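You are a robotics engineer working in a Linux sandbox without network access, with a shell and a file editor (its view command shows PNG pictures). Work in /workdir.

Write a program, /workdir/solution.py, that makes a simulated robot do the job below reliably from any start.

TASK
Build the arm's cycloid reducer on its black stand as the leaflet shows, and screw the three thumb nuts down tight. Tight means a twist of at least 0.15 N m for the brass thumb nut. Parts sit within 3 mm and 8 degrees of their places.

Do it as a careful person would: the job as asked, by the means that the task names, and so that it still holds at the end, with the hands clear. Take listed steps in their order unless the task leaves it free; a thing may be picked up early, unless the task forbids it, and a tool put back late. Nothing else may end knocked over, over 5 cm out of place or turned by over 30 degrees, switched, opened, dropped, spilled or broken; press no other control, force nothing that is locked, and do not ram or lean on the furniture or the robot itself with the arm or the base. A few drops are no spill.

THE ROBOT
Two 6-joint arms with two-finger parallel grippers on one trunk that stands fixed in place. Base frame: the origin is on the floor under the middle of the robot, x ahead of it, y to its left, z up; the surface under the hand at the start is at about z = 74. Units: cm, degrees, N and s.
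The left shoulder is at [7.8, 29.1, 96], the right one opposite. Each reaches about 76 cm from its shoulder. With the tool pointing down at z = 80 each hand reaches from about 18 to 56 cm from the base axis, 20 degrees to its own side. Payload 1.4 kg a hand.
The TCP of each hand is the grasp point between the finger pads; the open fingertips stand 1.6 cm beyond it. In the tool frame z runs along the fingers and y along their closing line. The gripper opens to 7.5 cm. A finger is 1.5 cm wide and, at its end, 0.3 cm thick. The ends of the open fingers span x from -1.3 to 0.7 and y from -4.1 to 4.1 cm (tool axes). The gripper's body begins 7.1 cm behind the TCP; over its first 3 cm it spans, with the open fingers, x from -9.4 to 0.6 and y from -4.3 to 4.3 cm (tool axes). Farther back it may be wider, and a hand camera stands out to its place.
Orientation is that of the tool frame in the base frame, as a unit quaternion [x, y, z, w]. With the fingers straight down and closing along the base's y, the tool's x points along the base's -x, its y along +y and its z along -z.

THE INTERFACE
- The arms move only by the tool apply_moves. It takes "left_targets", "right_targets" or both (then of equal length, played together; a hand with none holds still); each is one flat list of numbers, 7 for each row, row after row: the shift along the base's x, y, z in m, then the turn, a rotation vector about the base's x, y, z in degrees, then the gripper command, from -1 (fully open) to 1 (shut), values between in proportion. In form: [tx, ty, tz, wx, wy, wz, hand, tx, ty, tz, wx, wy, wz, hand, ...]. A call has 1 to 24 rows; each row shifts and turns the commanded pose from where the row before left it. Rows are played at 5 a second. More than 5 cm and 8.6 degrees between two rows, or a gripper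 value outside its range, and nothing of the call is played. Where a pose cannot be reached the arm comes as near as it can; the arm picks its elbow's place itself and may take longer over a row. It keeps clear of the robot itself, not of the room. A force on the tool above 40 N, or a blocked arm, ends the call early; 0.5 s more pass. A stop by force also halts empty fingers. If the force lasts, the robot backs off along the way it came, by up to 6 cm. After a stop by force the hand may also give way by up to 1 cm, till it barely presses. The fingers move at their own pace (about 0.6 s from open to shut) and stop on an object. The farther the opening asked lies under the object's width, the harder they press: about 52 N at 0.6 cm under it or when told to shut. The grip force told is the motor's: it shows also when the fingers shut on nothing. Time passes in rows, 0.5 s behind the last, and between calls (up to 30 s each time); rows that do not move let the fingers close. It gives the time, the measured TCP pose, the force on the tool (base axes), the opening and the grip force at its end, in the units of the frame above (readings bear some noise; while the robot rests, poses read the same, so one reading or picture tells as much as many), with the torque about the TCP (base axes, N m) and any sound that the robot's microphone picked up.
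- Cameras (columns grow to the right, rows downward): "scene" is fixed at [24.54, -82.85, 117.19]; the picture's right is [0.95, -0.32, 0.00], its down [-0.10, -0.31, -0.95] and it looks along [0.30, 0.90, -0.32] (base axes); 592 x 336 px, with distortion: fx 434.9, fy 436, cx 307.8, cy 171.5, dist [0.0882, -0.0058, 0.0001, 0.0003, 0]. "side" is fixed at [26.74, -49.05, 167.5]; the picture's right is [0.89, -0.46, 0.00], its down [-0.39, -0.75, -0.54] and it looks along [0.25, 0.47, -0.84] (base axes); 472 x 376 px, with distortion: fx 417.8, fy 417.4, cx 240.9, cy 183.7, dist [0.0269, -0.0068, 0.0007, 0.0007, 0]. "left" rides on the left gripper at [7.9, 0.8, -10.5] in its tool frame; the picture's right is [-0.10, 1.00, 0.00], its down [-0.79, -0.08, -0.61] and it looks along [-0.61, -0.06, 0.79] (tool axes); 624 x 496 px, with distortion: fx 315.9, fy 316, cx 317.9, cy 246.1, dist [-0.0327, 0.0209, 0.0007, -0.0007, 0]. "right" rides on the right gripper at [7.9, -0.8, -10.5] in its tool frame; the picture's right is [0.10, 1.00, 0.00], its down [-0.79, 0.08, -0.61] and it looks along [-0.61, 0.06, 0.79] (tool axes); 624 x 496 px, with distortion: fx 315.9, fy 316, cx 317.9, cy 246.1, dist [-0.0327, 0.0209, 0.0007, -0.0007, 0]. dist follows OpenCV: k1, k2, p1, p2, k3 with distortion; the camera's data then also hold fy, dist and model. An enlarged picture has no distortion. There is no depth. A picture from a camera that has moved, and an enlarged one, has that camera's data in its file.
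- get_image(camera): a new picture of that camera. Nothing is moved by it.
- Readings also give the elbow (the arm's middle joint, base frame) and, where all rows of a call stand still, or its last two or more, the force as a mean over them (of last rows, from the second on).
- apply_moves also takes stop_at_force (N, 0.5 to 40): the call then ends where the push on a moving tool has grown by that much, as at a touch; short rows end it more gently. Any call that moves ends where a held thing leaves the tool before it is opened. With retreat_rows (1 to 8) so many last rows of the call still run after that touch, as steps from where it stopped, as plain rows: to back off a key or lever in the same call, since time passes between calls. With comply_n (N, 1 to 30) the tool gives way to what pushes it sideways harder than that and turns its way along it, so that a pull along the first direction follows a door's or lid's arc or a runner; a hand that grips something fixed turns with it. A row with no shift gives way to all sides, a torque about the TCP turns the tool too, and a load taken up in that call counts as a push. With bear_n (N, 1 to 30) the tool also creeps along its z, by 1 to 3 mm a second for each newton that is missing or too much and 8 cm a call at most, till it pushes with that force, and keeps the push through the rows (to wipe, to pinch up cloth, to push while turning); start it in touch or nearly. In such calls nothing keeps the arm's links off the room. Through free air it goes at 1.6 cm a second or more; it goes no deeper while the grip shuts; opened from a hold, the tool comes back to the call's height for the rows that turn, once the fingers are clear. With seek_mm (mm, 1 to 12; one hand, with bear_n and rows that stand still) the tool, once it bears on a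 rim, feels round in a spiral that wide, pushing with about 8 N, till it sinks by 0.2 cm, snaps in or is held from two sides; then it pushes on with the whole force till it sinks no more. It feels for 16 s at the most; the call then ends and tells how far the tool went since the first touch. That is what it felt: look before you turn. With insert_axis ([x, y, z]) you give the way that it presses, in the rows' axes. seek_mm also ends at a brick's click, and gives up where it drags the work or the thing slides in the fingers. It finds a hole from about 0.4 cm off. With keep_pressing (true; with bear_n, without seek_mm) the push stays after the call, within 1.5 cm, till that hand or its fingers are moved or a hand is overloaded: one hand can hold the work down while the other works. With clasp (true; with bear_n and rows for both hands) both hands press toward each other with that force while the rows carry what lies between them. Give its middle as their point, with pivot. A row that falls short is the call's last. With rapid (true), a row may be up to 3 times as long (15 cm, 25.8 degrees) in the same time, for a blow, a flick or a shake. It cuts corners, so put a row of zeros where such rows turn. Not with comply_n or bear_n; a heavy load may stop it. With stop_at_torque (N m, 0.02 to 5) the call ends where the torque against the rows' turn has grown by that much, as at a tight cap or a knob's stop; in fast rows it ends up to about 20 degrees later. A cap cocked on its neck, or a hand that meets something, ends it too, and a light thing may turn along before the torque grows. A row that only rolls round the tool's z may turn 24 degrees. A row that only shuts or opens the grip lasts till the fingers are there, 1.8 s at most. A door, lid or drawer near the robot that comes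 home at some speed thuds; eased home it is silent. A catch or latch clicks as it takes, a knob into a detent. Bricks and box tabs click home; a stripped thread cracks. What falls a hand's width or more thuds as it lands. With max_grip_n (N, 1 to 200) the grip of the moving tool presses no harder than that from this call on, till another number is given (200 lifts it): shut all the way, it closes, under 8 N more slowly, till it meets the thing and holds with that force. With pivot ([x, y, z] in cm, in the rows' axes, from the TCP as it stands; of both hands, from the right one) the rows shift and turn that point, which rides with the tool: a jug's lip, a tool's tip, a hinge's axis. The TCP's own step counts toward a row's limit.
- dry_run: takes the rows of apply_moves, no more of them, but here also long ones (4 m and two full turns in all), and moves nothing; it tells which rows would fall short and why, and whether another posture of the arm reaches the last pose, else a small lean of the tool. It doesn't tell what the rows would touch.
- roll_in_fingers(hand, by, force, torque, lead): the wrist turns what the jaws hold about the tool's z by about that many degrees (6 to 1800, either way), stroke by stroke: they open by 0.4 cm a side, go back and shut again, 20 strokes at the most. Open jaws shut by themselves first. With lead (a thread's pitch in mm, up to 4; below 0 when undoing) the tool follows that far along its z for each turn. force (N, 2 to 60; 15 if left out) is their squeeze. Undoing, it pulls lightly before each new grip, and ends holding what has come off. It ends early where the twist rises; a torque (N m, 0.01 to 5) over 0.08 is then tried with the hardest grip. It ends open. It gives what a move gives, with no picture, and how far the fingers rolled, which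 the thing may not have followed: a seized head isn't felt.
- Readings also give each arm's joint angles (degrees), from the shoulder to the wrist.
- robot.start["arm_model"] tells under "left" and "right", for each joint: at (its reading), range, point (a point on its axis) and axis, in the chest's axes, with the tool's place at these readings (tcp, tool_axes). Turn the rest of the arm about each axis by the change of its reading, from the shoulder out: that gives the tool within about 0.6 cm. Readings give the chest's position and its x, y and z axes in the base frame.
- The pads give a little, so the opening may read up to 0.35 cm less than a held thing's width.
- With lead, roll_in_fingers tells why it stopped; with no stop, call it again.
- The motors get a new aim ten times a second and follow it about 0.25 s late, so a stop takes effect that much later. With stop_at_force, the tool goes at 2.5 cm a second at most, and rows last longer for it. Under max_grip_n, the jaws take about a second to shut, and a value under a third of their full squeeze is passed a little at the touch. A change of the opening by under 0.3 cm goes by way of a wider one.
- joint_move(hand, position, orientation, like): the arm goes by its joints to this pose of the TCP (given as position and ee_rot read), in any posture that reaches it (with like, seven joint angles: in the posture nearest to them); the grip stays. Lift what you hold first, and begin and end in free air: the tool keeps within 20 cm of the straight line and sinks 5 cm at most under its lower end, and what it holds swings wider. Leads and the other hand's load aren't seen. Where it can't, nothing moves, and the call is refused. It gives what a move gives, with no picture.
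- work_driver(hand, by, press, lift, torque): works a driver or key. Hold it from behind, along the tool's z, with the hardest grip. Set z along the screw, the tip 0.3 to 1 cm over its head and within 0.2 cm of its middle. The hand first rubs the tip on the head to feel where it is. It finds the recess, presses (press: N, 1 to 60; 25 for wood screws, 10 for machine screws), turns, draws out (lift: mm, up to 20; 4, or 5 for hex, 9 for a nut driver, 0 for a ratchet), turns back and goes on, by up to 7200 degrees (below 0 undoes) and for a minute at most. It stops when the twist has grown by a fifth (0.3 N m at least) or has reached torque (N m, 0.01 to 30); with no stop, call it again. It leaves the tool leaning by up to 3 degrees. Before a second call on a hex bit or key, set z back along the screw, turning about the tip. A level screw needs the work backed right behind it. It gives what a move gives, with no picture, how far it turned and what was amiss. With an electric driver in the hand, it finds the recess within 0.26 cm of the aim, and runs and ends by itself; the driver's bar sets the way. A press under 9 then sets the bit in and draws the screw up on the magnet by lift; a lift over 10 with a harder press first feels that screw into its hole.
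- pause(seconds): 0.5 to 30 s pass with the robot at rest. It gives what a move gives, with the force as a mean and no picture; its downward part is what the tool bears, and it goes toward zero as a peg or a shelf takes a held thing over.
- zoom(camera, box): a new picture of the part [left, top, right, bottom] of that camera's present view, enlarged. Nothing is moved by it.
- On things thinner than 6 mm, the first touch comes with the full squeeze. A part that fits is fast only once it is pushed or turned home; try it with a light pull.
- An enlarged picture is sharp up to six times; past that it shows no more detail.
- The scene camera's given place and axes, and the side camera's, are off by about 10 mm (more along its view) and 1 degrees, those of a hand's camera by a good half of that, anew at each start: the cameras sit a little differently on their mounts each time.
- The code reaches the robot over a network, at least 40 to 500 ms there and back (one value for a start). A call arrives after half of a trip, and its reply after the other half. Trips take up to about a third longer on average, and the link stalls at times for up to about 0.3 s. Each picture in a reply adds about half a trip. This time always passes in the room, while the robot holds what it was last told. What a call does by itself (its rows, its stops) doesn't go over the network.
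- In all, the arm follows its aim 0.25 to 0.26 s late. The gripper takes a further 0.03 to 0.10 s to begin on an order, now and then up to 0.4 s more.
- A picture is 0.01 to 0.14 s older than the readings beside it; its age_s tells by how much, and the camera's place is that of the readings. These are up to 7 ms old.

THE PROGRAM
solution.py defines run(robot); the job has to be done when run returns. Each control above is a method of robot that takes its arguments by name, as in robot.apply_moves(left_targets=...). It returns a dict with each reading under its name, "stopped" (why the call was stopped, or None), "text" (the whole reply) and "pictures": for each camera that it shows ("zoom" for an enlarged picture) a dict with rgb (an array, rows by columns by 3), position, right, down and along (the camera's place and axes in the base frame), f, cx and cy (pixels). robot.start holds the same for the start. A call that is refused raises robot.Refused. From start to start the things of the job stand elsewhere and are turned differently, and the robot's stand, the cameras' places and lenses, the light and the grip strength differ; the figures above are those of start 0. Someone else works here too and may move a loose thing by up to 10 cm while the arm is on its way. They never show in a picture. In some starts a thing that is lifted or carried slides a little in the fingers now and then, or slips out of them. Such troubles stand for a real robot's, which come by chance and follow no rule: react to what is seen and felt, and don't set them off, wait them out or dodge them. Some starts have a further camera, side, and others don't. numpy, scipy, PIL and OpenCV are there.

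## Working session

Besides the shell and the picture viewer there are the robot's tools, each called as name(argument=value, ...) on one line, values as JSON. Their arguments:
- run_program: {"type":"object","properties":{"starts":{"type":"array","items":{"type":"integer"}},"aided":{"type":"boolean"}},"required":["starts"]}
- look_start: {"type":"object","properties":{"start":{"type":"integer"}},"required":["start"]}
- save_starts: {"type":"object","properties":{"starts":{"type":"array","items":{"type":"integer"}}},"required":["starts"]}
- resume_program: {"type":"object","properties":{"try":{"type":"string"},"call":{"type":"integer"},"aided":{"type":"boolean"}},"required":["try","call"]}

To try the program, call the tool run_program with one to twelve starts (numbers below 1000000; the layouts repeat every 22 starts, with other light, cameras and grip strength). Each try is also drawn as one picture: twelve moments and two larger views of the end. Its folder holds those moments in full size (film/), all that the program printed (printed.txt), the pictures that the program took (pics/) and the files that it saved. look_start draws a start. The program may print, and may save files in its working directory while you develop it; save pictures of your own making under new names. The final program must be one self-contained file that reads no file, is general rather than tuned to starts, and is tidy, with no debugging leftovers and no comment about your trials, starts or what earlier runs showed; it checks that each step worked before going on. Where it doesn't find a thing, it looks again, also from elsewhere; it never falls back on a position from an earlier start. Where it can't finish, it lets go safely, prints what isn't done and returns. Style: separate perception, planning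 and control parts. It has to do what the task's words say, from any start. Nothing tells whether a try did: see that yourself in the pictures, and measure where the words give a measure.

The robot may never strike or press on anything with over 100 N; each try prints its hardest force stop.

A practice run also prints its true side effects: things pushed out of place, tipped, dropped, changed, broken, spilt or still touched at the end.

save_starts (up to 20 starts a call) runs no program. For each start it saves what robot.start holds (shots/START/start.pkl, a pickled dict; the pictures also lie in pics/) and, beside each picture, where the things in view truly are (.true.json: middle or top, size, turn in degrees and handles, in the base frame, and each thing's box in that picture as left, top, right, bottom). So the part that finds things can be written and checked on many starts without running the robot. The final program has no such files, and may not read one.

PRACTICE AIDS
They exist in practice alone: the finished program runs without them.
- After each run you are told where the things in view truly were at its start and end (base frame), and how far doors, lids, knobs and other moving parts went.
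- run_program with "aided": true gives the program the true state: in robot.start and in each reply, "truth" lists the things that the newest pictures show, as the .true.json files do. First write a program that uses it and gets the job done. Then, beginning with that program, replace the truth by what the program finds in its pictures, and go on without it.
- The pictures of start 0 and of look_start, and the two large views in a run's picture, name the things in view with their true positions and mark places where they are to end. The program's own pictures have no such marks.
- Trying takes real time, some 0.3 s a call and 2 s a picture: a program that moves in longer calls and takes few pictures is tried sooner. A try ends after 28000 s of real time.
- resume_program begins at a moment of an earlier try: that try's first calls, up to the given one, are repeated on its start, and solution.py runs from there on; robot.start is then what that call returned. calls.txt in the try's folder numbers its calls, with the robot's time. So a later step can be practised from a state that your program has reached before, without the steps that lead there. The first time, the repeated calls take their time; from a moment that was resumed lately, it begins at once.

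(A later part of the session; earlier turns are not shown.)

```bash
cd /workdir; cat src/36_detect.py
```

```text
class Part:
    """One part, with its pose in the base frame as it was last seen."""

    def __init__(self, kind, frame, support=0.0):
        self.kind, self.frame, self.support = kind, frame, support

    @property
    def centre(self):
        return carry(self.frame, EZ * self.kind.height / 2)

    @property
    def lying(self):
        return abs(self.frame[2, 2]) < 0.5

    @property
    def foot(self):
        """The point under its centre at the height of its lowest point."""
        cosine = min(abs(self.frame[2, 2]), 1)
        aslant = self.kind.radius * np.sqrt(1 - cosine ** 2) if cosine < 0.995 else 0
        return self.centre - EZ * (cosine * self.kind.height / 2 + aslant)

    @property
    def yaw(self):
        return heading(self.frame[:, 2 if self.lying else 0])

    def settle(self, eye, level):
        """Moves it along the line of sight till it rests on that level."""
        sight = self.centre - eye
        self.frame = shifted(self.frame, sight * (level - self.foot[2]) / sight[2])


class Chart:
    """A level grid of square cells; its pictures have x along the columns and y along the rows."""

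    def __init__(self, low, high, cell):
        self.low, self.cell = np.array(low[:2], float), cell
        self.places = np.stack(np.meshgrid(*(np.arange(a, b, cell) for a, b in zip(self.low, high))), -1)

    def cells(self, points):
        cells = np.round((np.asarray(points)[..., :2] - self.low) / self.cell).astype(int)
        return tuple(cells[..., axis].clip(0, self.places.shape[1 - axis] - 1) for axis in (1, 0))

    def points(self, height):
        return np.dstack([self.places, np.full(self.places.shape[:2], height)])

    def pixels(self, view, height):
        return view.project(self.points(height)).astype(np.float32)

    def annulus(self, inner, outer):
        reach = int(outer / self.cell) + 1
        radii = np.hypot(*np.mgrid[-reach:reach + 1, -reach:reach + 1]) * self.cell
        return ((radii >= inner) & (radii <= outer)).astype(np.uint8)

    def share(self, mask, inner, outer):
        """For each cell, the share of a ring around it that the mask fills."""
        kernel = self.annulus(inner, outer).astype(np.float32)
        return cv2.filter2D(mask.astype(np.float32), -1, kernel / kernel.sum(), borderType=cv2.BORDER_CONSTANT)


def tones_of(colours):
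    """Redness, blueness and lightness on a logarithmic scale."""
    red, green, blue = np.log(cv2.GaussianBlur(colours, (0, 0), 0.7) + 8).transpose(2, 0, 1)
    return np.dstack([red - green, blue - green, green])


def table_tone(tones):
    """The table is the greenest large surface."""
    red, blue, _ = tones.reshape(-1, 3).T
    greenness = -red - blue - 2 * np.maximum(red - blue, 0)
    low, high = np.percentile(greenness, [75, 92])
    return np.median(tones.reshape(-1, 3)[(greenness >= low) & (greenness <= high)], 0)


def colour_masks(colours, valid, usual=None):
    """Sorts pixels by their tone next to the table's; its usual tone stands in where too little of it shows."""
    tones = tones_of(colours)
    table = table_tone(tones[valid] if valid.any() else tones)
    if usual is not None and table[0] > usual[0] + 0.05:
        table = usual
    red, blue, light = (tones - table).transpose(2, 0, 1)
    neutral = (red > 0.075) & (red - blue < 0.32) & (blue < 0.2)
    masks = {"table": (red < 0.075) & (red > -0.2) & (np.abs(blue) < 0.09) & (light > -0.9),
             "warm": red - blue > 0.32, "blue": blue > 0.12,
             "white": neutral & (light > -0.15), "dark": (red > 0.04) & (red - blue < 0.32) & (light < -0.15)}
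    return {name: mask & valid for name, mask in masks.items()}


def peaks(score, floor, apart, most):
    """Rows and columns of the highest peaks of a score."""
    score, found = score.astype(np.float32), []
    while len(found) < most and score.max() > floor:
        row, column = np.unravel_index(score.argmax(), score.shape)
        found.append((row, column))
        cv2.circle(score, (int(column), int(row)), int(apart), 0, -1)
    return found


def dark_squares(view, others):
    """Scores and places of what may be the stand: dark patches of its size with the table around them."""
    chart, level = Chart((5, -80), (90, 80), 0.5), TABLE + PLATE_HEIGHT
    masks = colour_masks(view.colours(chart.pixels(view, level)), view.sees(chart.points(level), others))
    score = chart.share(masks["dark"], 0, 8.5) * np.sqrt(chart.share(masks["table"], 12, 16).clip(0))
    score -= chart.share(masks["dark"], 11.5, 14) + (length(chart.places) > 72)
    return [(score[cell], np.r_[chart.places[cell], level]) for cell in peaks(score, 0.15, 24, 2)]


def recognise_stand(view, shape, place, others):
    """The stand's pose in a view that has it near the given place, however it is turned."""
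    sight = unit(place - view.eye)
    frames = [guess for yaw in np.arange(0, 90, 3) * DEG for nod in np.array([-4, 0, 4]) * DEG
              for guess in at_depths(view, pose(turn(unit(np.cross(sight, EZ)) * nod) @ turn(EZ * yaw), place),
                                     (-3, -1.5, 0, 1.5, 3))]
    spread = leeway(1.5, 0.1, 0.1)
    square = locate(view, shape, frames, 130, spread, others, shrink=3, keep=5).frame
    fits = [refine(view, shape, square @ upright((0, 0, 0), yaw), spread, others) for yaw in np.arange(4) * np.pi / 2]
    note("stand", [f.support for f in fits])  #dev
    return max(fits, key=lambda fit: fit.support)


def sight_stand(view, shape, stand, others):
    """Fits the stand, with what is on it, near where it is expected."""
    scale = view.focus / length(stand[:3, 3] - view.eye)
    for slack in (0.5, 1.5):
        fit = locate(view, shape, at_depths(view, stand, np.arange(-slack, slack + 0.1, 0.25)), 1.2 * slack * scale,
                     leeway(slack, 0.3 * DEG, 0.3 * DEG), others, shrink=3)
        if fit.support > 0.35:
            break
    return fit


def fit_part(view, kind, frame, slack, others=(), tilt=1 * DEG, depth=None):
    """Fits a part that lies within slack of the pose, however it is turned about its axis."""
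    distance = length(frame[:3, 3] - view.eye)
    scale = view.focus / distance
    shrink = int(np.clip(round(scale / 35), 1, 3))
    depth = slack if depth is None else depth
    steps = int(depth * scale * min(kind.radius, 3) / distance / shrink + 0.5)
    offsets = np.linspace(-depth, depth, 2 * steps + 1) if steps else [0]
    yaws = np.arange(-4, 5) * 2 * np.pi / 9 / kind.fold if kind.fold and not kind.marks else [0]
    frames = [guess for yaw in yaws for guess in at_depths(view, frame @ upright((0, 0, 0), yaw), offsets)]
    spread = leeway(max(depth, 0.2), tilt, 5 * DEG if kind.fold else 0)
    fit = locate(view, kind.core, frames, slack * scale, spread, others, shrink, keep=3)
    if kind.marks and fit.support > 0.25:
        turned = [refine(view, kind.shape, guess, spread, others)
                  for guess in best_turns(view, kind.marks, fit.frame, 2 * np.pi / kind.fold, others)]
        fit.frame = max(turned, key=lambda other: other.support).frame
    return fit


def fit_held(view, part, fingers):
    """Fits a part between the fingers, where it may have slid or tipped."""
    fit = fit_part(view, part.kind, part.frame, 0.6, [fingers], tilt=0.1 * DEG)
    centre, axis = upright(part.centre), fingers[1][:3, 1]
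    for angle in np.array([0] if fit.support > 0.5 else [0, -15, 15]) * DEG:
        tipped = centre @ pose(turn(axis * angle)) @ inverse(centre) @ part.frame
        other = fit_part(view, part.kind, tipped, 0.9, [fingers], tilt=5 * DEG)
        fit = other if other.support > fit.support + 0.04 else fit
    return fit


class Patch:
    """What a view shows of a level surface, rectified."""

    def __init__(self, view, centre, others, tone, reach=20):
        self.view, self.level, self.others = view, centre[2], others
        self.chart = Chart(centre - reach, centre + reach, 0.07)
        pixels = self.chart.pixels(view, self.level)
        self.valid = view.shows(pixels)
        colours = view.colours(pixels)
        self.masks = colour_masks(colours, self.valid, tone)
        self.grain = edge_directions(colours) * self.valid[..., None]

    def circles(self, radius):
        """For each cell, how well edges form a circle around it."""
        reach = int(radius / self.chart.cell) + 2
        y, x = np.mgrid[-reach:reach + 1, -reach:reach + 1].astype(np.float32)
        ring = np.clip(1 - np.abs(np.hypot(x, y) - radius / self.chart.cell), 0, 1)
        ring /= ring.sum() * np.maximum(x * x + y * y, 1)
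        return sum(cv2.filter2D(self.grain[..., index], -1, ring * pattern)
                   for index, pattern in enumerate((x * x - y * y, 2 * x * y)))

    def standing(self, kind):
        """Poses at which a part of this kind may stand."""
        eye = self.view.eye
        growth = (eye[2] - self.level) / (eye[2] - self.level - kind.height)
        inner, outer = np.array(kind.face) * growth
        rims = {CAM: [outer], DISC: [inner]}.get(kind, [inner, outer])
        colour = self.chart.share(self.masks[kind.colour], inner, outer)
        score = np.mean([self.circles(rim) for rim in rims], 0) * np.clip(colour / 0.6, 0, 1)
        return [upright(np.r_[eye[:2] + (self.chart.places[cell] - eye[:2]) / growth, self.level])
                for cell in peaks(score, 0.15, outer / self.chart.cell, kind.count + 3)]

    def blobs(self, colour):
        """Middle and heading of each blob of that colour that is as large as a small part."""
        mask = cv2.morphologyEx(self.masks[colour].astype(np.uint8), cv2.MORPH_CLOSE, self.chart.annulus(0, 0.3))
        for contour in cv2.findContours(mask, cv2.RETR_EXTERNAL, cv2.CHAIN_APPROX_SIMPLE)[0]:
            if 0.6 < cv2.contourArea(contour) * self.chart.cell ** 2 < 8:
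                middle = cv2.minAreaRect(contour)[0]
                yield np.r_[self.chart.low + np.array(middle) * self.chart.cell, self.level]

    def coloured(self, part):
        """The part, if its middle has its kind's colour."""
        around = part.centre + 0.25 * toward(np.arange(8) * np.pi / 4)
        cells = self.chart.cells(self.view.on_level(self.view.project(around), self.level))
        return [part] if self.masks[part.kind.colour][cells].mean() > 0.6 else []

    def parts(self):
        """The parts that stand or lie in view."""
        view, others, found = self.view, self.others, []
        for kind in KINDS:
            for frame in self.standing(kind):
                fit = fit_part(view, kind, frame, 0.25, others, depth=0.3)
                found.append(Part(kind, fit.frame, fit.support))
        found = distinct(part for part in found if part.support > 0.4)
        for kind in (ROLLER, SPACER):
            for middle in self.blobs(kind.colour):
                centre = view.on_level(view.project(middle), self.level + kind.radius)
                if all(length(part.centre - centre) > part.kind.radius + 0.4 or part.support < 0.55 for part in found):
                    fit = fit_lying(view, kind, centre, 0.5, others)
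                    found += self.coloured(Part(kind, fit.frame, fit.support))
        return distinct(part for part in found if part.support > 0.45 and top_shown(view, part, others))


def fit_lying(view, kind, centre, slack, others=(), headings=np.arange(0, 180, 7.5) * DEG):
    """Fits a part that lies on its side."""
    frames = [upright(centre, yaw) @ pose(turn(EY * np.pi / 2), -EX * kind.height / 2) for yaw in headings]
    scale = view.focus / length(centre - view.eye)
    shrink = int(np.clip(round(scale / 35), 1, 3))
    guesses = [guess for frame in frames for guess in at_depths(view, frame, np.linspace(-0.7, 0.7, 3) * slack)]
    return locate(view, kind.core, guesses, slack * scale, leeway(slack, (6 * DEG, DEG), 0), others, shrink, keep=3)


def top_shown(view, part, others):
    rim = part.kind.face[1] * toward(np.arange(8) * np.pi / 4) + EZ * part.kind.height
    return view.sees(carry(part.frame, rim), others).all()


def distinct(parts):
    """Of parts that would take the same room, keeps the best supported."""
    kept = []
    for part in sorted(parts, key=lambda part: -part.support - 0.08 * min(part.kind.radius, 2.6)):
        if all(length((part.centre - other.centre)[:2]) > 0.8 * (part.kind.width + other.kind.width) / 2
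               for other in kept):
            kept.append(part)
    return kept


class Scene:
    """All that is known of the table: the stand, the parts on and around it, and the ground between them."""

    def __init__(self):
        self.stand = None
        self.eccentric = self.disc_yaw = None
        self.fitted, self.loose, self.doubtful = [], [], []
        self.shunned = []  # orientations of the hand in which the present step has failed
        self.chart = Chart((-20, -100), (110, 100), 0.4)
        self.seen, self.searched, self.bare, self.covered = np.zeros((4,) + self.chart.places.shape[:2], bool)
        self.map_ground()

    def assembly(self, without=None):
        """The stand's shape with the parts that are on it; their poses are in the stand's frame."""
        shape = stand_shape()
        for part in self.fitted:
            if part is not without:
                shape.add(part.kind.shape, part.frame)
        return shape

    def set_gear(self, cam_yaw, disc_yaw=None):
        """Notes how the cam and the disc are turned; left to itself, the disc meshes with the pins."""
        self.eccentric = ECCENTRICITY * toward(cam_yaw)
        self.disc_yaw = np.pi - cam_yaw / DISC.fold if disc_yaw is None else disc_yaw
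        for part in self.fitted:
            if part.kind in GEAR:
                part.frame = upright(self.eccentric, self.disc_yaw if part.kind is DISC else cam_yaw)

    def seat(self, part):
        self.fitted.append(part)
        self.set_gear(heading(self.eccentric), self.disc_yaw)

    def spare(self, kind):
        return [part for part in self.loose if part.kind is kind]

    def missing(self, kind):
        return kind.count - sum(part.kind is kind for part in self.fitted + self.loose)

    def forget(self, place, radius):
        """Has the table round a place searched anew."""
        self.searched &= length(self.chart.places - place[:2]) > radius

    def over_stand(self, part):
        return np.abs(carry(inverse(self.stand), part.foot)[:2]).max() < 8.2

    def fixtures(self):
        return [(self.assembly(), self.stand), (Shape().block(box_corners(*BEAM)), np.eye(4))]

    def around(self, part):
        """The things that may hide a loose part."""
        return self.fixtures() + [(other.kind.shape, other.frame) for other in self.loose
                                  if other is not part and length(other.foot - part.foot) < 12]

    def take_in(self, patch, parts):
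        """Notes the parts in a patch of the table, and where something else covers it."""
        explained = np.zeros(patch.valid.shape, np.uint8)
        outlines = [carry(self.stand, box_corners((-9.5, -9.5, -PLATE_HEIGHT), (9.5, 9.5, 1)))]
        for part in self.loose + parts:
            rim = (part.kind.radius + 0.5) * toward(np.arange(12) * np.pi / 6)
            outlines.append(carry(part.frame, np.vstack([rim, rim + EZ * part.kind.height])))
        for points in outlines:
            shadow = patch.view.on_level(patch.view.project(points), TABLE)[:, :2]
            if patch.view.sees(points, ()).any():
                cells = ((shadow - patch.chart.low) / patch.chart.cell).clip(-3000, 3000)
                cv2.fillConvexPoly(explained, cv2.convexHull(cells.astype(np.int32)), 1)
        cells = patch.chart.cells(self.chart.places)
        shown = length(patch.chart.places[cells] - self.chart.places) < 0.1
        shown &= patch.view.sees(self.chart.points(TABLE), patch.others)
        self.seen |= shown
        self.searched |= self.chart.share(shown & patch.view.sees(self.chart.points(TABLE + 2.5), ()), 0, 1.6) > 0.97
        bare = shown & (patch.chart.share(patch.masks["table"], 0, 0.3)[cells] > 0.8)
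        self.bare |= bare
        self.covered |= shown & ~patch.masks["table"][cells] & (explained[cells] == 0)
        self.map_ground()
        empty = self.chart.share(bare, 0, 2) > 0.98
        tray = self.chart.share(self.ground > TABLE, 1.5, 3) > 0.3
        for part in parts:
            part.settle(patch.view.eye, TABLE + TRAY_HEIGHT * tray[self.chart.cells(part.foot)])
        parts = distinct(parts + [part for part in self.loose + self.doubtful if not empty[self.chart.cells(part.foot)]])
        self.doubtful = [part for part in parts if self.beyond[self.chart.cells(part.foot)]]
        self.loose = [part for part in parts if part not in self.doubtful]

    def map_ground(self):
        """Sets the ground's height. An island in the bare table is flat like a tray; what lies beyond may be tall."""
        def opened(mask, radius):
            return cv2.morphologyEx(mask.astype(np.uint8), cv2.MORPH_OPEN, self.chart.annulus(0, radius))

        distances = length(self.chart.places) - (50 if self.stand is None else length(self.stand[:2, 3]))
        unknown = ~self.seen & (distances > 15)
        _, labels = cv2.connectedComponents(opened((self.seen & ~self.bare & (distances > 0)) | unknown, 5.5))
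        self.beyond = (self.chart.share(labels == labels[-1, -1], 0, 2) > 0.01) & ~self.bare
        covered = opened((self.covered & ~self.bare) | unknown, 0.9)
        depth = cv2.distanceTransform(self.beyond.astype(np.uint8), cv2.DIST_L2, 3) * self.chart.cell
        self.ground = TABLE + np.where(self.beyond & ((covered > 0) | (depth > 5)),
                                       np.minimum(6 + 2 * depth, 28), covered * TRAY_HEIGHT)
```

```bash
cd /workdir; cat src/30_vision.py src/34_calibration.py
```

```text
# ======================================================================================
# Perception
# ======================================================================================

BLOOM = 0.0055  # a part looks nearer than it is by this share of its distance


class View:
    """An undistorted picture with its camera's lens and pose."""

    def __init__(self, picture, camera):
        self.rgb = np.ascontiguousarray(picture["rgb"], np.uint8)
        self.focus = float(picture["f"])
        self.centre = np.array([picture["cx"], picture["cy"]], float)
        self.size = np.array(self.rgb.shape[1::-1])
        self.camera = camera
        self.smooth = cv2.GaussianBlur(self.rgb.astype(np.float32), (0, 0), 0.6)
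        self._grain = {}

    @property
    def eye(self):
        return self.camera[:3, 3]

    def pixels(self, local):
        """Pixels of points given in the camera's frame."""
        return local[..., :2] / np.maximum(local[..., 2:], 1e-3) * self.focus + self.centre

    def project(self, points):
        return self.pixels(carry(inverse(self.camera), points))

    def shows(self, pixels, border=3):
        return ((pixels >= border) & (pixels < self.size - 1 - border)).all(-1)

    def sees(self, points, others):
        """Which points are in the picture and not behind one of the other things (shape, pose)."""
        seen = self.shows(self.project(points))
        for shape, frame in others:
            seen[seen] = ~shape.hides(carry(inverse(frame), points[seen]), carry(inverse(frame), self.eye), 0.1)
        return seen

    def rays(self, pixels):
        flat = (np.asarray(pixels, float) - self.centre) / self.focus
        return np.concatenate([flat, np.ones_like(flat[..., :1])], -1) @ self.camera[:3, :3].T

    def on_level(self, pixels, height):
        rays = self.rays(pixels)
        return self.eye + rays * (height - self.eye[2]) / np.minimum(rays[..., 2:], -1e-3)

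    def colours(self, pixels):
        grid = np.asarray(pixels, np.float32)
        rows = grid.reshape(len(grid), -1, 2)
        found = cv2.remap(self.smooth, rows, None, cv2.INTER_LINEAR, borderMode=cv2.BORDER_REPLICATE)
        return found.reshape(grid.shape[:-1] + (3,))

    def grain(self, shrink):
        """The edge directions in a shrunk copy of the picture."""
        if shrink not in self._grain:
            width, height = self.size // shrink
            whole = self.smooth[:height * shrink, :width * shrink]
            self._grain[shrink] = edge_directions(cv2.resize(whole, (width, height), interpolation=cv2.INTER_AREA))
        return self._grain[shrink]


def edge_directions(colours):
    """Edge directions as double-angle vectors of length up to one."""
    gx, gy = cv2.Scharr(colours, -1, 1, 0) / 32, cv2.Scharr(colours, -1, 0, 1) / 32
    xx, yy, xy = (cv2.transform(a * b, np.ones((1, 3))) for a, b in ((gx, gx), (gy, gy), (gx, gy)))
    total = xx + yy + 7.0 ** 2
    return cv2.GaussianBlur(np.dstack([(xx - yy) / total, 2 * xy / total]), (0, 0), 0.6)


class Outline:
    """The edges of a shape at a pose that a view should show, given what stands in the way."""

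    def __init__(self, view, shape, frame, others=(), border=3):
        points, tangents, bright = shape.edges(carry(inverse(frame), view.eye))
        self.relative = inverse(view.camera) @ frame
        pixels = view.pixels(carry(self.relative, points))
        index = np.nonzero(view.shows(pixels, border))[0]
        index = index[~shape.hides(points[index], carry(inverse(frame), view.eye), -0.012)]
        for other, where in others:
            back = inverse(where)
            index = index[~other.hides(carry(back @ frame, points[index]), carry(back, view.eye), 0.04)]
        self.index, self.points, self.pixels = index, points[index], pixels[index]
        along = unit(view.pixels(carry(self.relative, self.points + 0.01 * tangents[index])) - self.pixels)
        self.normals = along[:, ::-1] * [1, -1]
        brighter = view.pixels(carry(self.relative, self.points + 0.01 * bright[index])) - self.pixels
        self.signs = np.sign((brighter * self.normals).sum(1).round(6))

    def crossings(self, view, reach, keep=5):
        """Offsets along each normal at which the picture has an edge, and a weight for each."""
        offsets = np.arange(-reach - 1.5, reach + 1.75, 0.5)
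        grid = self.pixels[:, None] + offsets[:, None] * self.normals[:, None]
        along = (self.normals[:, ::-1] * [1, -1])[:, None]
        profile = sum(view.colours(grid + side * along) for side in (-1, 0, 1)) / 3
        slope = profile[:, 2:] - profile[:, :-2]
        slope = (slope[:, :-2] + 2 * slope[:, 1:-1] + slope[:, 2:]) / 4
        strength = length(slope) * (slope.sum(2) * self.signs[:, None] >= 0)
        before, here, after = strength[:, :-2], strength[:, 1:-1], strength[:, 2:]
        peaks = np.where((here > before) & (here >= after) & (here > 2.5), here, 0)
        places = offsets[3:-3] + 0.25 * (after - before) / np.maximum(2 * here - before - after, 1e-6)
        best = np.argsort(-peaks, 1)[:, :keep]
        peaks, places = np.take_along_axis(peaks, best, 1), np.take_along_axis(places, best, 1)
        return np.where(peaks > 0, places, 0), peaks ** 2 / (peaks ** 2 + 9.0 ** 2)


class Fit:
    """A thing's pose as found in a picture. support is the share of its edges that were seen."""

    def __init__(self, frame, support=0.0, count=0, spread=None):
        self.frame, self.support, self.count = frame, support, count
        self.spread = np.eye(6) if spread is None else spread


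def leeway(shift, tilt, yaw):
    """Covariance of a pose in its own axes, from standard deviations."""
    deviations = np.r_[np.broadcast_to(shift, 3), np.broadcast_to(tilt, 2), yaw]
    return np.diag(np.maximum(deviations, 1e-5) ** 2)


def search(view, shape, frames, radius, others=(), shrink=2, keep=1):
    """Slides the outline of each pose over the picture; gives the best (score, pose) pairs."""
    reach = int(radius / shrink) + 1
    grain = cv2.copyMakeBorder(view.grain(shrink), *[reach + 1] * 4, cv2.BORDER_CONSTANT, value=0)
    found = []
    for frame in frames:
        outline = Outline(view, shape, frame, others)
        if len(outline.points) < 12:
            continue
        cells = np.round((outline.pixels + 0.5) / shrink - 0.5).astype(int)
        low, high = cells.min(0), cells.max(0) + 1
        template = np.zeros((high[1] - low[1], high[0] - low[0], 2), np.float32)
        x, y = outline.normals.T
        np.add.at(template, (cells[:, 1] - low[1], cells[:, 0] - low[0]), np.c_[x * x - y * y, 2 * x * y])
        window = grain[low[1] + 1:high[1] + 2 * reach + 1, low[0] + 1:high[0] + 2 * reach + 1]
        _, score, _, at = cv2.minMaxLoc(cv2.matchTemplate(window, template, cv2.TM_CCORR))
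        depth = carry(outline.relative, outline.points.mean(0))[2]
        shift = view.camera[:3, :2] @ (np.array(at) - reach) * shrink * depth / view.focus
        found.append((score / len(cells), shifted(frame, shift)))
    return sorted(found, key=lambda pair: -pair[0])[:keep]


def refine(view, shape, frame, spread, others=(), expected=None, reaches=(6, 3)):
    """Fits a pose to the picture's edges. spread is its covariance about the expected pose."""
    expected = frame if expected is None else expected
    prior = np.linalg.inv(spread)
    for reach in reaches:
        outline = Outline(view, shape, frame, others)
        if len(outline.points) < 12:
            return Fit(frame)
        offsets, strengths = outline.crossings(view, reach)
        rows = np.arange(len(offsets))
        for width in np.geomspace(reach / 2, max(reach / 6, 0.55), 5):
            relative = inverse(view.camera) @ frame
            local = carry(relative, outline.points)
            misses = offsets - ((view.pixels(local) - outline.pixels) * outline.normals).sum(1)[:, None]
            weights = strengths * np.exp(-0.5 * (misses / width) ** 2)
            chosen = weights.argmax(1)
            weight, miss = weights[rows, chosen], misses[rows, chosen]
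            pull = np.c_[outline.normals, -(outline.normals * local[:, :2]).sum(1) / local[:, 2]]
            pull = (pull * view.focus / local[:, 2:]) @ relative[:3, :3]
            jacobian = np.c_[pull, np.cross(outline.points, pull)]
            information = jacobian.T @ (weight[:, None] * jacobian) + prior
            step = np.linalg.solve(information, jacobian.T @ (weight * miss) - prior @ difference(expected, frame))
            frame = nudged(frame, step)
    support = (strengths * np.exp(-0.5 * (misses / 0.7) ** 2)).max(1).mean()
    return Fit(frame, support, len(rows), np.linalg.inv(information))


def at_depths(view, frame, offsets):
    """Copies of a pose moved along the line of sight."""
    sight = unit(frame[:3, 3] - view.eye)
    return [shifted(frame, sight * offset) for offset in offsets]


def locate(view, shape, frames, radius, spread, others=(), shrink=2, keep=2):
    """The best fit near any of the given poses; radius is how far off they may be, in pixels."""
    fits = [refine(view, shape, frame, spread, others, reaches=(3 * shrink, 3))
            for _, frame in search(view, shape, frames, radius, others, shrink, keep)]
    return max(fits, key=lambda fit: fit.support, default=Fit(frames[0]))


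def best_turns(view, marks, frame, period, others=(), keep=2):
    """Copies of a pose turned about its axis so that the marks fall on edges, the best first."""
    step, scores = 2 * DEG, []
    frames = [frame @ upright((0, 0, 0), yaw) for yaw in np.arange(-period / 2, period / 2, step)]
    width = max(1.0, 0.5 * step * length(marks.points[:, :2]).max() * view.focus / length(frame[:3, 3] - view.eye))
    for turned in frames:
        outline = Outline(view, marks, turned, others)
        offsets, strengths = outline.crossings(view, np.ceil(2 * width)) if len(outline.points) else np.zeros((2, 1, 1))
        scores.append((strengths * np.exp(-0.5 * (offsets / width) ** 2)).max(1).sum() / (len(offsets) + 3))
    scores = np.array(scores)
    peaks = (scores >= np.roll(scores, 1)) & (scores >= np.roll(scores, -1))
    return [frames[index] for index in np.argsort(-scores * peaks)[:keep]]


class ArmModel:
    """Where an arm's fingers and camera truly are at given motor angles.

    errors: an offset for each joint, its give under load, and a last small step of the tool.
    """

    SPREAD = np.r_[[3 * DEG] * 6, DEG * np.array([0, 0.1, 0.15, 0.8, 0.8, 0.8]), [0.15] * 3, [0.6 * DEG] * 3]

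    def __init__(self, hand):
        self.kinematics = Kinematics(hand)
        self.mount = self.kinematics.mount
        self.errors = np.zeros(len(self.SPREAD))

    def tool(self, joints):
        bent = joints + self.errors[:6] + self.errors[6:12] * self.kinematics.load(joints)
        return nudged(self.kinematics.forward(bent), self.errors[12:])

    def camera(self, joints):
        return self.tool(joints) @ self.mount

    def jacobian(self, joints, point):
        return self.kinematics.jacobian(joints + self.errors[:6], point)

    def rough_joints(self, tools):
        """Motor angles for one pose or an array of them, leaving out the give under load."""
        return self.kinematics.solve(tools @ inverse(nudged(np.eye(4), self.errors[12:]))) - self.errors[:6]

    def joints(self, tool):
        rough = self.rough_joints(tool)
        return rough - self.errors[6:12] * self.kinematics.load(np.nan_to_num(rough))

    def room(self, tools):
        return self.kinematics.room(self.rough_joints(tools))

    def fit_mount(self, picture, gap):
        """Finds from the fingers in its picture how the camera sits on the hand."""
        view = View(picture, self.kinematics.mount)
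        guesses = at_depths(view, np.eye(4), np.arange(-2.5, 2.6, 0.25))
        fit = locate(view, finger_shape(gap), guesses, 70, leeway(0.6, 0.01, 0.01), keep=3)
        if fit.support > 0.6:
            self.mount = inverse(fit.frame) @ view.camera
        note("mount", fit.support, difference(self.kinematics.mount, self.mount))  #dev
        return fit.support > 0.6


def calibrate(sightings, stand):
    """Fits the arms' errors to sightings (model, motor angles, stand seen from the camera).

    Gives the stand's pose that goes with them.
    """
    models = list(dict.fromkeys(model for model, _, _ in sightings))

    def apply(values):
        for model, errors in zip(models, np.split(values[4:], len(models))):
            model.errors = errors * ArmModel.SPREAD
        place = np.r_[stand[:2, 3] + 5 * values[:2], TABLE + PLATE_HEIGHT + 0.02 * values[2]]
        return upright(place, heading(stand[:, 0]) + 0.3 * values[3])

    def misfit(values):
        frame = apply(values)
        misses = np.array([difference(frame, model.camera(joints) @ seen) for model, joints, seen in sightings])
        misses /= [0.1, 0.1, 0.06, 0.003, 0.003, 0.003]
        return np.r_[(misses / (1 + (misses / 4) ** 2) ** 0.25).ravel(), values]

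    result = least_squares(misfit, np.zeros(4 + len(models) * len(ArmModel.SPREAD)), max_nfev=25, ftol=1e-3)
    note("calibration", len(sightings), result.fun[:6 * len(sightings)].reshape(-1, 6).std(0), [apply(result.x)[:3, 3]] + [m.errors / np.r_[[DEG] * 12, 1, 1, 1, [DEG] * 3] for m in models])  #dev
    return apply(result.x)
```

```bash
cd /workdir; cat nv.sh; cat rv.py; cat ed.py; ls runs | tail -15; ./nv.sh 017_start14 'SETBACK|STOPPED|plan white|best turn|EXC' 220 | tail -50
```

```text
#!/bin/bash
# nv.sh run pattern [width]
grep -E "$2" $(ls -d /workdir/runs/$1 /workdir/runs/$1_* 2>/dev/null | head -1)/notes.txt | cut -d' ' -f2- | sed -E 's/([0-9]\.[0-9][0-9])[0-9]/\1/g; s/-?0\.00\b/0/g; s/\b0\././g; s/  +/ /g' | cut -c1-${3:-150}
"""review of a run's kept views"""
from tune import *
from devrun import thaw
import sys
KN={k.name:k for k in KINDS}
def folder(run): return sorted(glob.glob(f'/workdir/runs/{run}') or glob.glob(f'/workdir/runs/{run}_*') or glob.glob(f'/workdir/runs/{run}*'))[0]
def kept(run,label=None):
    d=folder(run); fs=sorted(glob.glob(d+'/pics/*zoom.png'),key=lambda f:int(os.path.basename(f).split('_')[0])); fs=[f for f in fs if not os.path.basename(f).startswith('000')]; out=[]
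    with open(d+'/fits.pkl','rb') as f:
        while True:
            try: n,l,foc,c,cam,items=pickle.load(f)
            except EOFError: break
            if label is None or l.startswith(label): out.append(dict(n=n,label=l,f=foc,cx=c[0],cy=c[1],cam=cam,items=items,file=fs[n-1] if n<=len(fs) else None))
    return out
def vw(k): return View(dict(k,rgb=cv2.imread(k['file'])[...,::-1]),k['cam'])
def shape_of(n):
    if n in KN: return KN[n].shape
    if n.startswith('fingers'): return finger_shape(float(n[7:]))
    return {'stand':stand_shape(),'shaft':shaft_shape()}.get(n)
def show(k,size=1.0,marks=True):
    v=vw(k); im=draw(v,[(shape_of(n),f) for n,f in k['items'] if shape_of(n) and marks])[::-1,::-1]
    im=cv2.resize(im,None,fx=size,fy=size,interpolation=cv2.INTER_AREA); cv2.putText(im,'p%d %s'%(k['n'],k['label']),(3,12),0,.4,(255,0,255),1); return im
def state(run,n=-1):
    fs=sorted(glob.glob(folder(run)+'/state_*.pkl'),key=lambda f:int(f.split('_')[-1][:-4])); return thaw(fs[n] if n<1 else folder(run)+'/state_%d.pkl'%n)
if __name__=='__main__':
    run,what=sys.argv[1:3]; size=float(sys.argv[3]) if len(sys.argv)>3 else .5
    ks=list({k['n']:k for k in kept(run) if str(k['n']) in what.split(',')}.values()) if what[0].isdigit() else kept(run,what)
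    save('a',grid([show(k,size,len(sys.argv)<5) for k in ks],min(len(ks),int(2.6/size))))
def sub(path,*pairs):
    import glob
    path=glob.glob('/workdir/src/'+path+'*')[0]; s=open(path).read()
    for a,b in zip(pairs[::2],pairs[1::2]):
        assert s.count(a)==1,(path,a,s.count(a)); s=s.replace(a,b)
    open(path,'w').write(s)
def block(path,start,new):
    """replaces the def/class that begins with start"""
    import glob,re
    path=glob.glob('/workdir/src/'+path+'*')[0]; L=open(path).read().split('\n')
    ix=[i for i,l in enumerate(L) if l.lstrip().startswith(start)]; assert len(ix)==1,(start,ix)
    i=ix[0]; ind=len(L[i])-len(L[i].lstrip()); j=i+1
    while j<len(L) and (not L[j].strip() or len(L[j])-len(L[j].lstrip())>ind): j+=1
    if new.strip():
        while not L[j-1].strip(): j-=1
        L[i:j]=new.strip('\n').split('\n')
    else: del L[i:j]
    open(path,'w').write('\n'.join(L))
014_start3
015_start2
016_start2
017_start0
017_start1
017_start12
017_start14
017_start16
017_start19
017_start20
017_start4
017_start6
017_start7
017_start8
017_start9
p56 t263 best turn 1.03
p65 t294 best turn .58
p72 t330 best turn 1.91
p79 t367 best turn .30
p87 t396 best turn .09
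p106 t446 SETBACK the bronze roller does not go on
p108 t468 best turn .47
p115 t494 best turn .16
p126 t533 best turn 1.44
p133 t561 best turn .08
p141 t591 best turn .37
p148 t609 SETBACK the stand is not seen well
p150 t630 best turn .81
p158 t662 best turn 6.02
p161 t671 SETBACK the stand is not seen well
p163 t693 best turn 1.69
p172 t758 best turn 3.16
p181 t807 best turn .41
p200 t863 best turn 2.25
p210 t889 plan white spacer [[right 6.08 False] [right 6.08 False] [left 6.11 False]] [[left 5.47] [right 5.43]]
p212 t907 best turn 3.28
p213 t915 STOPPED stopped in row 5 (right hand): the force on the tool passed its limit at 40 N (the readings are from after the stop); the commanded pose is now the measured one
p213 t916 SETBACK stopped in row 5 (right hand): the force on the tool passed its limit at 40 N (the readings are from after the stop); the commanded pose is now the measured one
p213 t929 plan white spacer [[left 6.11 False] [left 6.12 False] [right 7.52 False]] [[left 5.47] [right 6.82]]
p215 t947 best turn 4.37
p218 t955 SETBACK a pose is out of reach
p218 t967 plan white spacer [[left 7.61 False] [left 7.62 False] [right 7.62 False]] [[left 6.96] [right 6.83]]
p220 t977 best turn 3.69
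p226 t991 SETBACK a pose is out of reach
p226 t1004 plan white spacer [[right 7.63 False] [right 7.94 False] [left 9.13 False]] [[left 8.45] [right 6.84]]
p228 t1021 best turn 5.73
p229 t1025 SETBACK the stand is not seen well
p229 t1038 plan white spacer [[right 9.04 False] [left 9.29 False] [right 9.42 False]] [[left 8.46] [right 8.33]]
p231 t1048 best turn inf
p231 t1048 SETBACK the seat is out of reach with this grasp
p231 t1057 plan white spacer [[left 9.31 False] [right 9.42 False] [right 9.57 False]] [[left 8.46] [right 8.33]]
p233 t1079 best turn 10.04
p236 t1088 SETBACK a pose is out of reach
p236 t1101 plan white spacer [[right 9.54 False] [right 9.81 False] [left 10.55 False]] [[left 9.85] [right 8.33]]
p238 t1117 best turn 8.02
p239 t1121 SETBACK the stand is not seen well
p239 t1134 STOPPED stopped in row 3 (right hand): the force on the tool passed its limit at 40 N (the readings are from after the stop); the commanded pose is now the measured one
p239 t1135 SETBACK stopped in row 3 (right hand): the force on the tool passed its limit at 40 N (the readings are from after the stop); the commanded pose is now the measured one
```

```bash
cd /workdir; ./nv.sh 017_start14 ' p2(1[0-9]|2[0-9]) ' 200 | head -90; python rv.py 017_start14 148,161,212,213,216,218,221,226,229 0.6; ls runs/017_start14/film | head -20
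```

```text
p210 t889 fitted large black bearing .81 277 (0 0 .06) (-.04 .02 .03) (-.16 -.01)
p210 t889 checkpoint
p210 t889 plan white spacer [[right 6.08 False] [right 6.08 False] [left 6.11 False]] [[left 5.47] [right 5.43]]
p210 t897 glide left 24 miss (-.07 .01 -.02 -.14 -.09 -.15) (-.10 -.01 0) F (3.5 5.3 2.1)
p210 t901 glide right 14 miss (-.05 -.16 -.05 -.37 .03 -.19) (-.20 .08 -.25) F (-1.7 -.2 2.2)
p211 t901 inspect white spacer .64 207 (57.70 -37.06 73.64) (.67 .66)
p211 t901 pick white spacer right moved (-.56 .66 0) 0 joints (-7.71 44.82 12.23 -12.65 .75 4.40)
p211 t903 glide right 5 miss (-.05 -.15 -.33 -.30 .11 .07) (-.38 .06 -.37) F (-1.5 -1 2.5)
p211 t905 glide right 3 miss (.19 .07 -.03 -.15 -.25 -.01) (-.06 -.09 .01) F (-1.3 .7 -.3)
p211 t906 gripped 1.50 (.89 .08 2.06)
p211 t907 glide right 4 miss (.05 0 .13 -.22 -.07 .01) (0 -.02 .03) F (.5 .6 -2.8)
p212 t907 load white spacer .55 154 (-.13 -.01 0) (-.05 -.03 .05)
p212 t907 best turn 3.28
p212 t912 glide right 15 miss (-.21 .37 -2.07 -.09 -.31 -.54) (-.74 .03 -.97) F (-5.6 -2.7 -2.1)
p213 t912 sight .43 1749 (.34 .46 .27 0 0 0) held .44 (0 0 -.16) (2.26 .17 .3)
p213 t912 line white spacer gap .45 miss (1.14 .41) twist (.20 -1.44 0)
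p213 t915 STOPPED stopped in row 5 (right hand): the force on the tool passed its limit at 40 N (the readings are from after the stop); the commanded pose is now the measured one
p213 t916 SETBACK stopped in row 5 (right hand): the force on the tool passed its limit at 40 N (the readings are from after the stop); the commanded pose is now the measured one
p213 t916 checkpoint
p213 t923 glide right 20 miss (-.06 .21 .10 -.58 -.27 .60) (-.05 .10 .07) F (3.5 -1 -3.1)
p213 t924 glide right 4 miss (-.01 -.29 -.14 -.31 .13 .07) (-.31 .08 -.32) F (-.1 .3 2.2)
p213 t926 press .50 miss (-.13 .16 -.09) F (-2.9 1.9 4.3) lag (-.18 .97 .08 -.82 .37 .35)
p213 t926 set down (44.26 -44.62 73.69) 4.77
p213 t929 glide right 4 miss (0 .14 -.09 .22 -.08 0) (.06 0 .09) F (.4 .1 -2.1)
p213 t929 plan white spacer [[left 6.11 False] [left 6.12 False] [right 7.52 False]] [[left 5.47] [right 6.82]]
p213 t933 glide right 11 miss (.11 .30 0 -.13 -.07 .25) (-.09 .02 .16) F (1.6 -.3 -1.4)
p213 t939 glide left 24 miss (.07 -.45 -.25 .37 -.59 .25) (-.06 .17 -.42) F (.3 .7 1.9)
p214 t939 inspect white spacer .68 204 (44.05 -2.55 74.13) (0 .15)
p214 t939 pick white spacer left moved (-.01 -.20 0) 0 joints (-39.12 42.86 18.27 -13.07 .20 -.04)
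p214 t941 glide left 4 miss (-.09 -.39 -.01 -.11 .03 -.20) (-.08 .18 -.35) F (-.4 -.2 1.7)
p214 t942 glide left 3 miss (-.11 -.11 -.08 .33 -.33 -.01) (.14 .13 -.06) F (.3 -.9 -2.3)
p214 t944 glide left 3 miss (-.14 -.10 .05 0 .05 -.09) (.07 .08 -.06) F (-1.9 1.1 -1.2)
p214 t945 gripped 1.47 (.87 -.11 1.98)
p214 t947 glide left 4 miss (-.11 -.06 -.31 .39 0 0) (0 .13 -.13) F (.6 0 -4)
p215 t947 load white spacer .72 158 (-.1 .01 -.02) (.03 -.06 -.03)
p215 t947 best turn 4.37
p215 t951 glide left 15 miss (-.30 -.08 .24 .23 -.42 .10) (.33 .33 .12) F (.9 -.9 -1.3)
p216 t951 sight .59 1036 (.13 .12 .07 0 0 0) held .68 (-.01 0 -.06) (.13 0 .01)
p216 t951 line white spacer gap 1.68 miss (.04 -.33) twist (.07 .84 0)
p216 t953 glide left 3 miss (0 -.79 .87 -.51 .06 -.27) (-.05 .04 -.41) F (-3.2 1.8 .6)
p217 t953 sight .50 1281 (-.02 -.05 .02 0 0 0) held .54 (-.01 0 -.19) (2.24 -.11 .19)
p217 t953 line white spacer gap .07 miss (-.09 -.22) twist (-.37 -.25 0)
p217 t955 wiggle (-.01 -.55 -.51) miss (-.15 -.68 .93 .22 -.16 -.21) drift (0 0 0 .21 .08 .18)
p218 t955 sight .49 1257 (.05 .05 .05 0 0 0) held .54 (-.01 0 -.18) (2.00 -.11 .09)
p218 t955 line white spacer gap -.06 miss (-.24 .04) twist (.28 -.14 0)
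p218 t955 SETBACK a pose is out of reach
p218 t955 checkpoint
p218 t961 glide left 17 miss (-.34 -.43 -.25 .51 -.14 -.11) (.18 .26 -.30) F (2.1 -3.6 -2.5)
p218 t963 glide left 3 miss (-.22 -.22 -.65 1.15 -.02 .19) (.06 .19 -.18) F (1.6 -2.1 1.8)
p218 t964 press .50 miss (.40 -.29 .51) F (-1.9 3.6 5) lag (-.49 1.43 -.88 1.33 -.30 .36)
p218 t964 set down (28.02 -6.31 74.33) 1.94
p218 t967 glide left 4 miss (-.16 -.10 -.45 .46 -.18 -.09) (.06 .25 -.18) F (-.7 0 -2.9)
p218 t967 plan white spacer [[left 7.61 False] [left 7.62 False] [right 7.62 False]] [[left 6.96] [right 6.83]]
p218 t971 glide left 9 miss (-.04 .37 -1.20 .6 -.31 -.11) (-.01 .34 -.24) F (-3.3 6.7 1.3)
p219 t971 inspect white spacer .66 202 (34.75 -24.15 74.46) (.28 .46)
p219 t971 pick white spacer left moved (.15 -.83 0) 0 joints (-59.93 63.04 -23.25 8.06 -3.10 3.58)
p219 t973 glide left 4 miss (-.14 .09 -.54 .06 -.17 -.02) (.06 .31 -.22) F (-.6 .9 1.9)
p219 t974 glide left 3 miss (-.14 .10 -.50 1.06 .10 -.05) (.18 -.05 .03) F (-2.2 6.4 2.9)
p219 t975 gripped 1.47 (1.05 -.14 1.95)
p219 t977 glide left 4 miss (-.09 .02 -.63 .57 -.27 -.01) (.10 .19 -.24) F (.8 -1.5 -1.8)
p220 t977 load white spacer .66 159 (-.03 0 .03) (.36 .80 -.32)
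p220 t977 best turn 3.69
p220 t981 glide left 14 miss (-.62 -.32 .80 -.59 -.26 .09) (.34 .68 .04) F (3 -1.5 1)
p221 t981 sight .57 1033 (.08 0 .06 0 0 0) held .71 (-.01 0 -.07) (.22 -.01 .04)
p221 t981 line white spacer gap 1.60 miss (0 -.81) twist (-.02 .36 0)
p221 t983 glide left 3 miss (-.34 .72 -1.15 1.12 -.26 -.21) (.35 .36 .28) F (-5.1 2.5 -.5)
p222 t983 sight .54 1070 (-.04 -.21 .02 0 .01 0) held .53 (-.01 0 -.18) (2.00 -.22 -.38)
p222 t983 line white spacer gap .81 miss (-.42 -.62) twist (.15 .96 0)
p222 t985 glide left 3 miss (-.16 .51 -1.63 1.17 -.29 -.06) (.11 .25 -.25) F (-4.4 2.7 .9)
p223 t985 sight .50 1205 (-.01 -.18 .02 0 .01 0) held .55 (-.01 -0 -.20) (2.35 -.24 -.30)
p223 t985 line white spacer gap .18 miss (-.13 -.21) twist (-.23 .16 0)
p223 t987 wiggle (.08 -.55 -.54) miss (-.10 -1.19 2.57 -.93 -.29 .01) drift (0 0 0 .32 .18 .17)
p224 t987 sight .49 1190 (.05 -.06 .09 0 .01 0) held .54 (-.01 0 -.19) (2.25 -.30 -.75)
p224 t987 line white spacer gap 0 miss (-.26 .01) twist (.27 -.06 0)
p224 t989 glide left 3 miss (-.15 -2.23 3.95 -1.91 0 -.16) (.17 .12 -.29) F (-3.6 1.3 -.4)
p225 t989 sight .53 1110 (.04 .11 .02 0 .01 0) held .52 (-.01 0 -.16) (1.74 -.26 -.75)
p225 t989 line white spacer gap .41 miss (-.35 .04) twist (.18 -.11 0)
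p225 t991 wiggle (.92 -.29 -.28) miss (-.02 -.51 .42 .55 -.17 .01) drift (0 0 0 .21 .24 .17)
p226 t991 sight .49 1195 (.07 .08 .08 0 .01 0) held .59 (0 0 -.06) (.62 0 .30)
p226 t991 line white spacer gap -.03 miss (-.25 .03) twist (.12 -.81 0)
p226 t991 SETBACK a pose is out of reach
p226 t991 checkpoint
p226 t998 glide left 19 miss (-.45 -.55 .65 -.30 -.24 -.22) (.01 .43 -.11) F (4.3 1.2 -2.2)
p226 t1000 glide left 4 miss (-.07 -1.03 1.09 -.95 -.14 .08) (.05 .11 -.39) F (-.6 1.1 2)
p226 t1001 press .50 miss (.58 .33 .23) F (-1.4 .5 5.5) lag (-.38 .61 1.72 -.18 -.80 .05)
p226 t1001 set down (45.39 46.34 74.04) .68
p226 t1004 glide left 4 miss (0 -.79 1.01 -.36 -.20 .01) (.30 .14 -.11) F (.7 -.3 -3)
p226 t1004 plan white spacer [[right 7.63 False] [right 7.94 False] [left 9.13 False]] [[left 8.45] [right 6.84]]
p226 t1008 glide left 11 miss (.19 -.32 .12 .13 -.36 .14) (.08 .09 -.11) F (0 .1 -2.8)
p226 t1013 glide right 21 miss (.06 .76 .11 -.22 -.09 .01) (.16 .13 .40) F (2.9 1 .7)
00_0s.png
01_38s.png
02_76s.png
03_121s.png
04_178s.png
05_258s.png
06_402s.png
07_555s.png
08_721s.png
09_843s.png
10_989s.png
11_1144s.png
```

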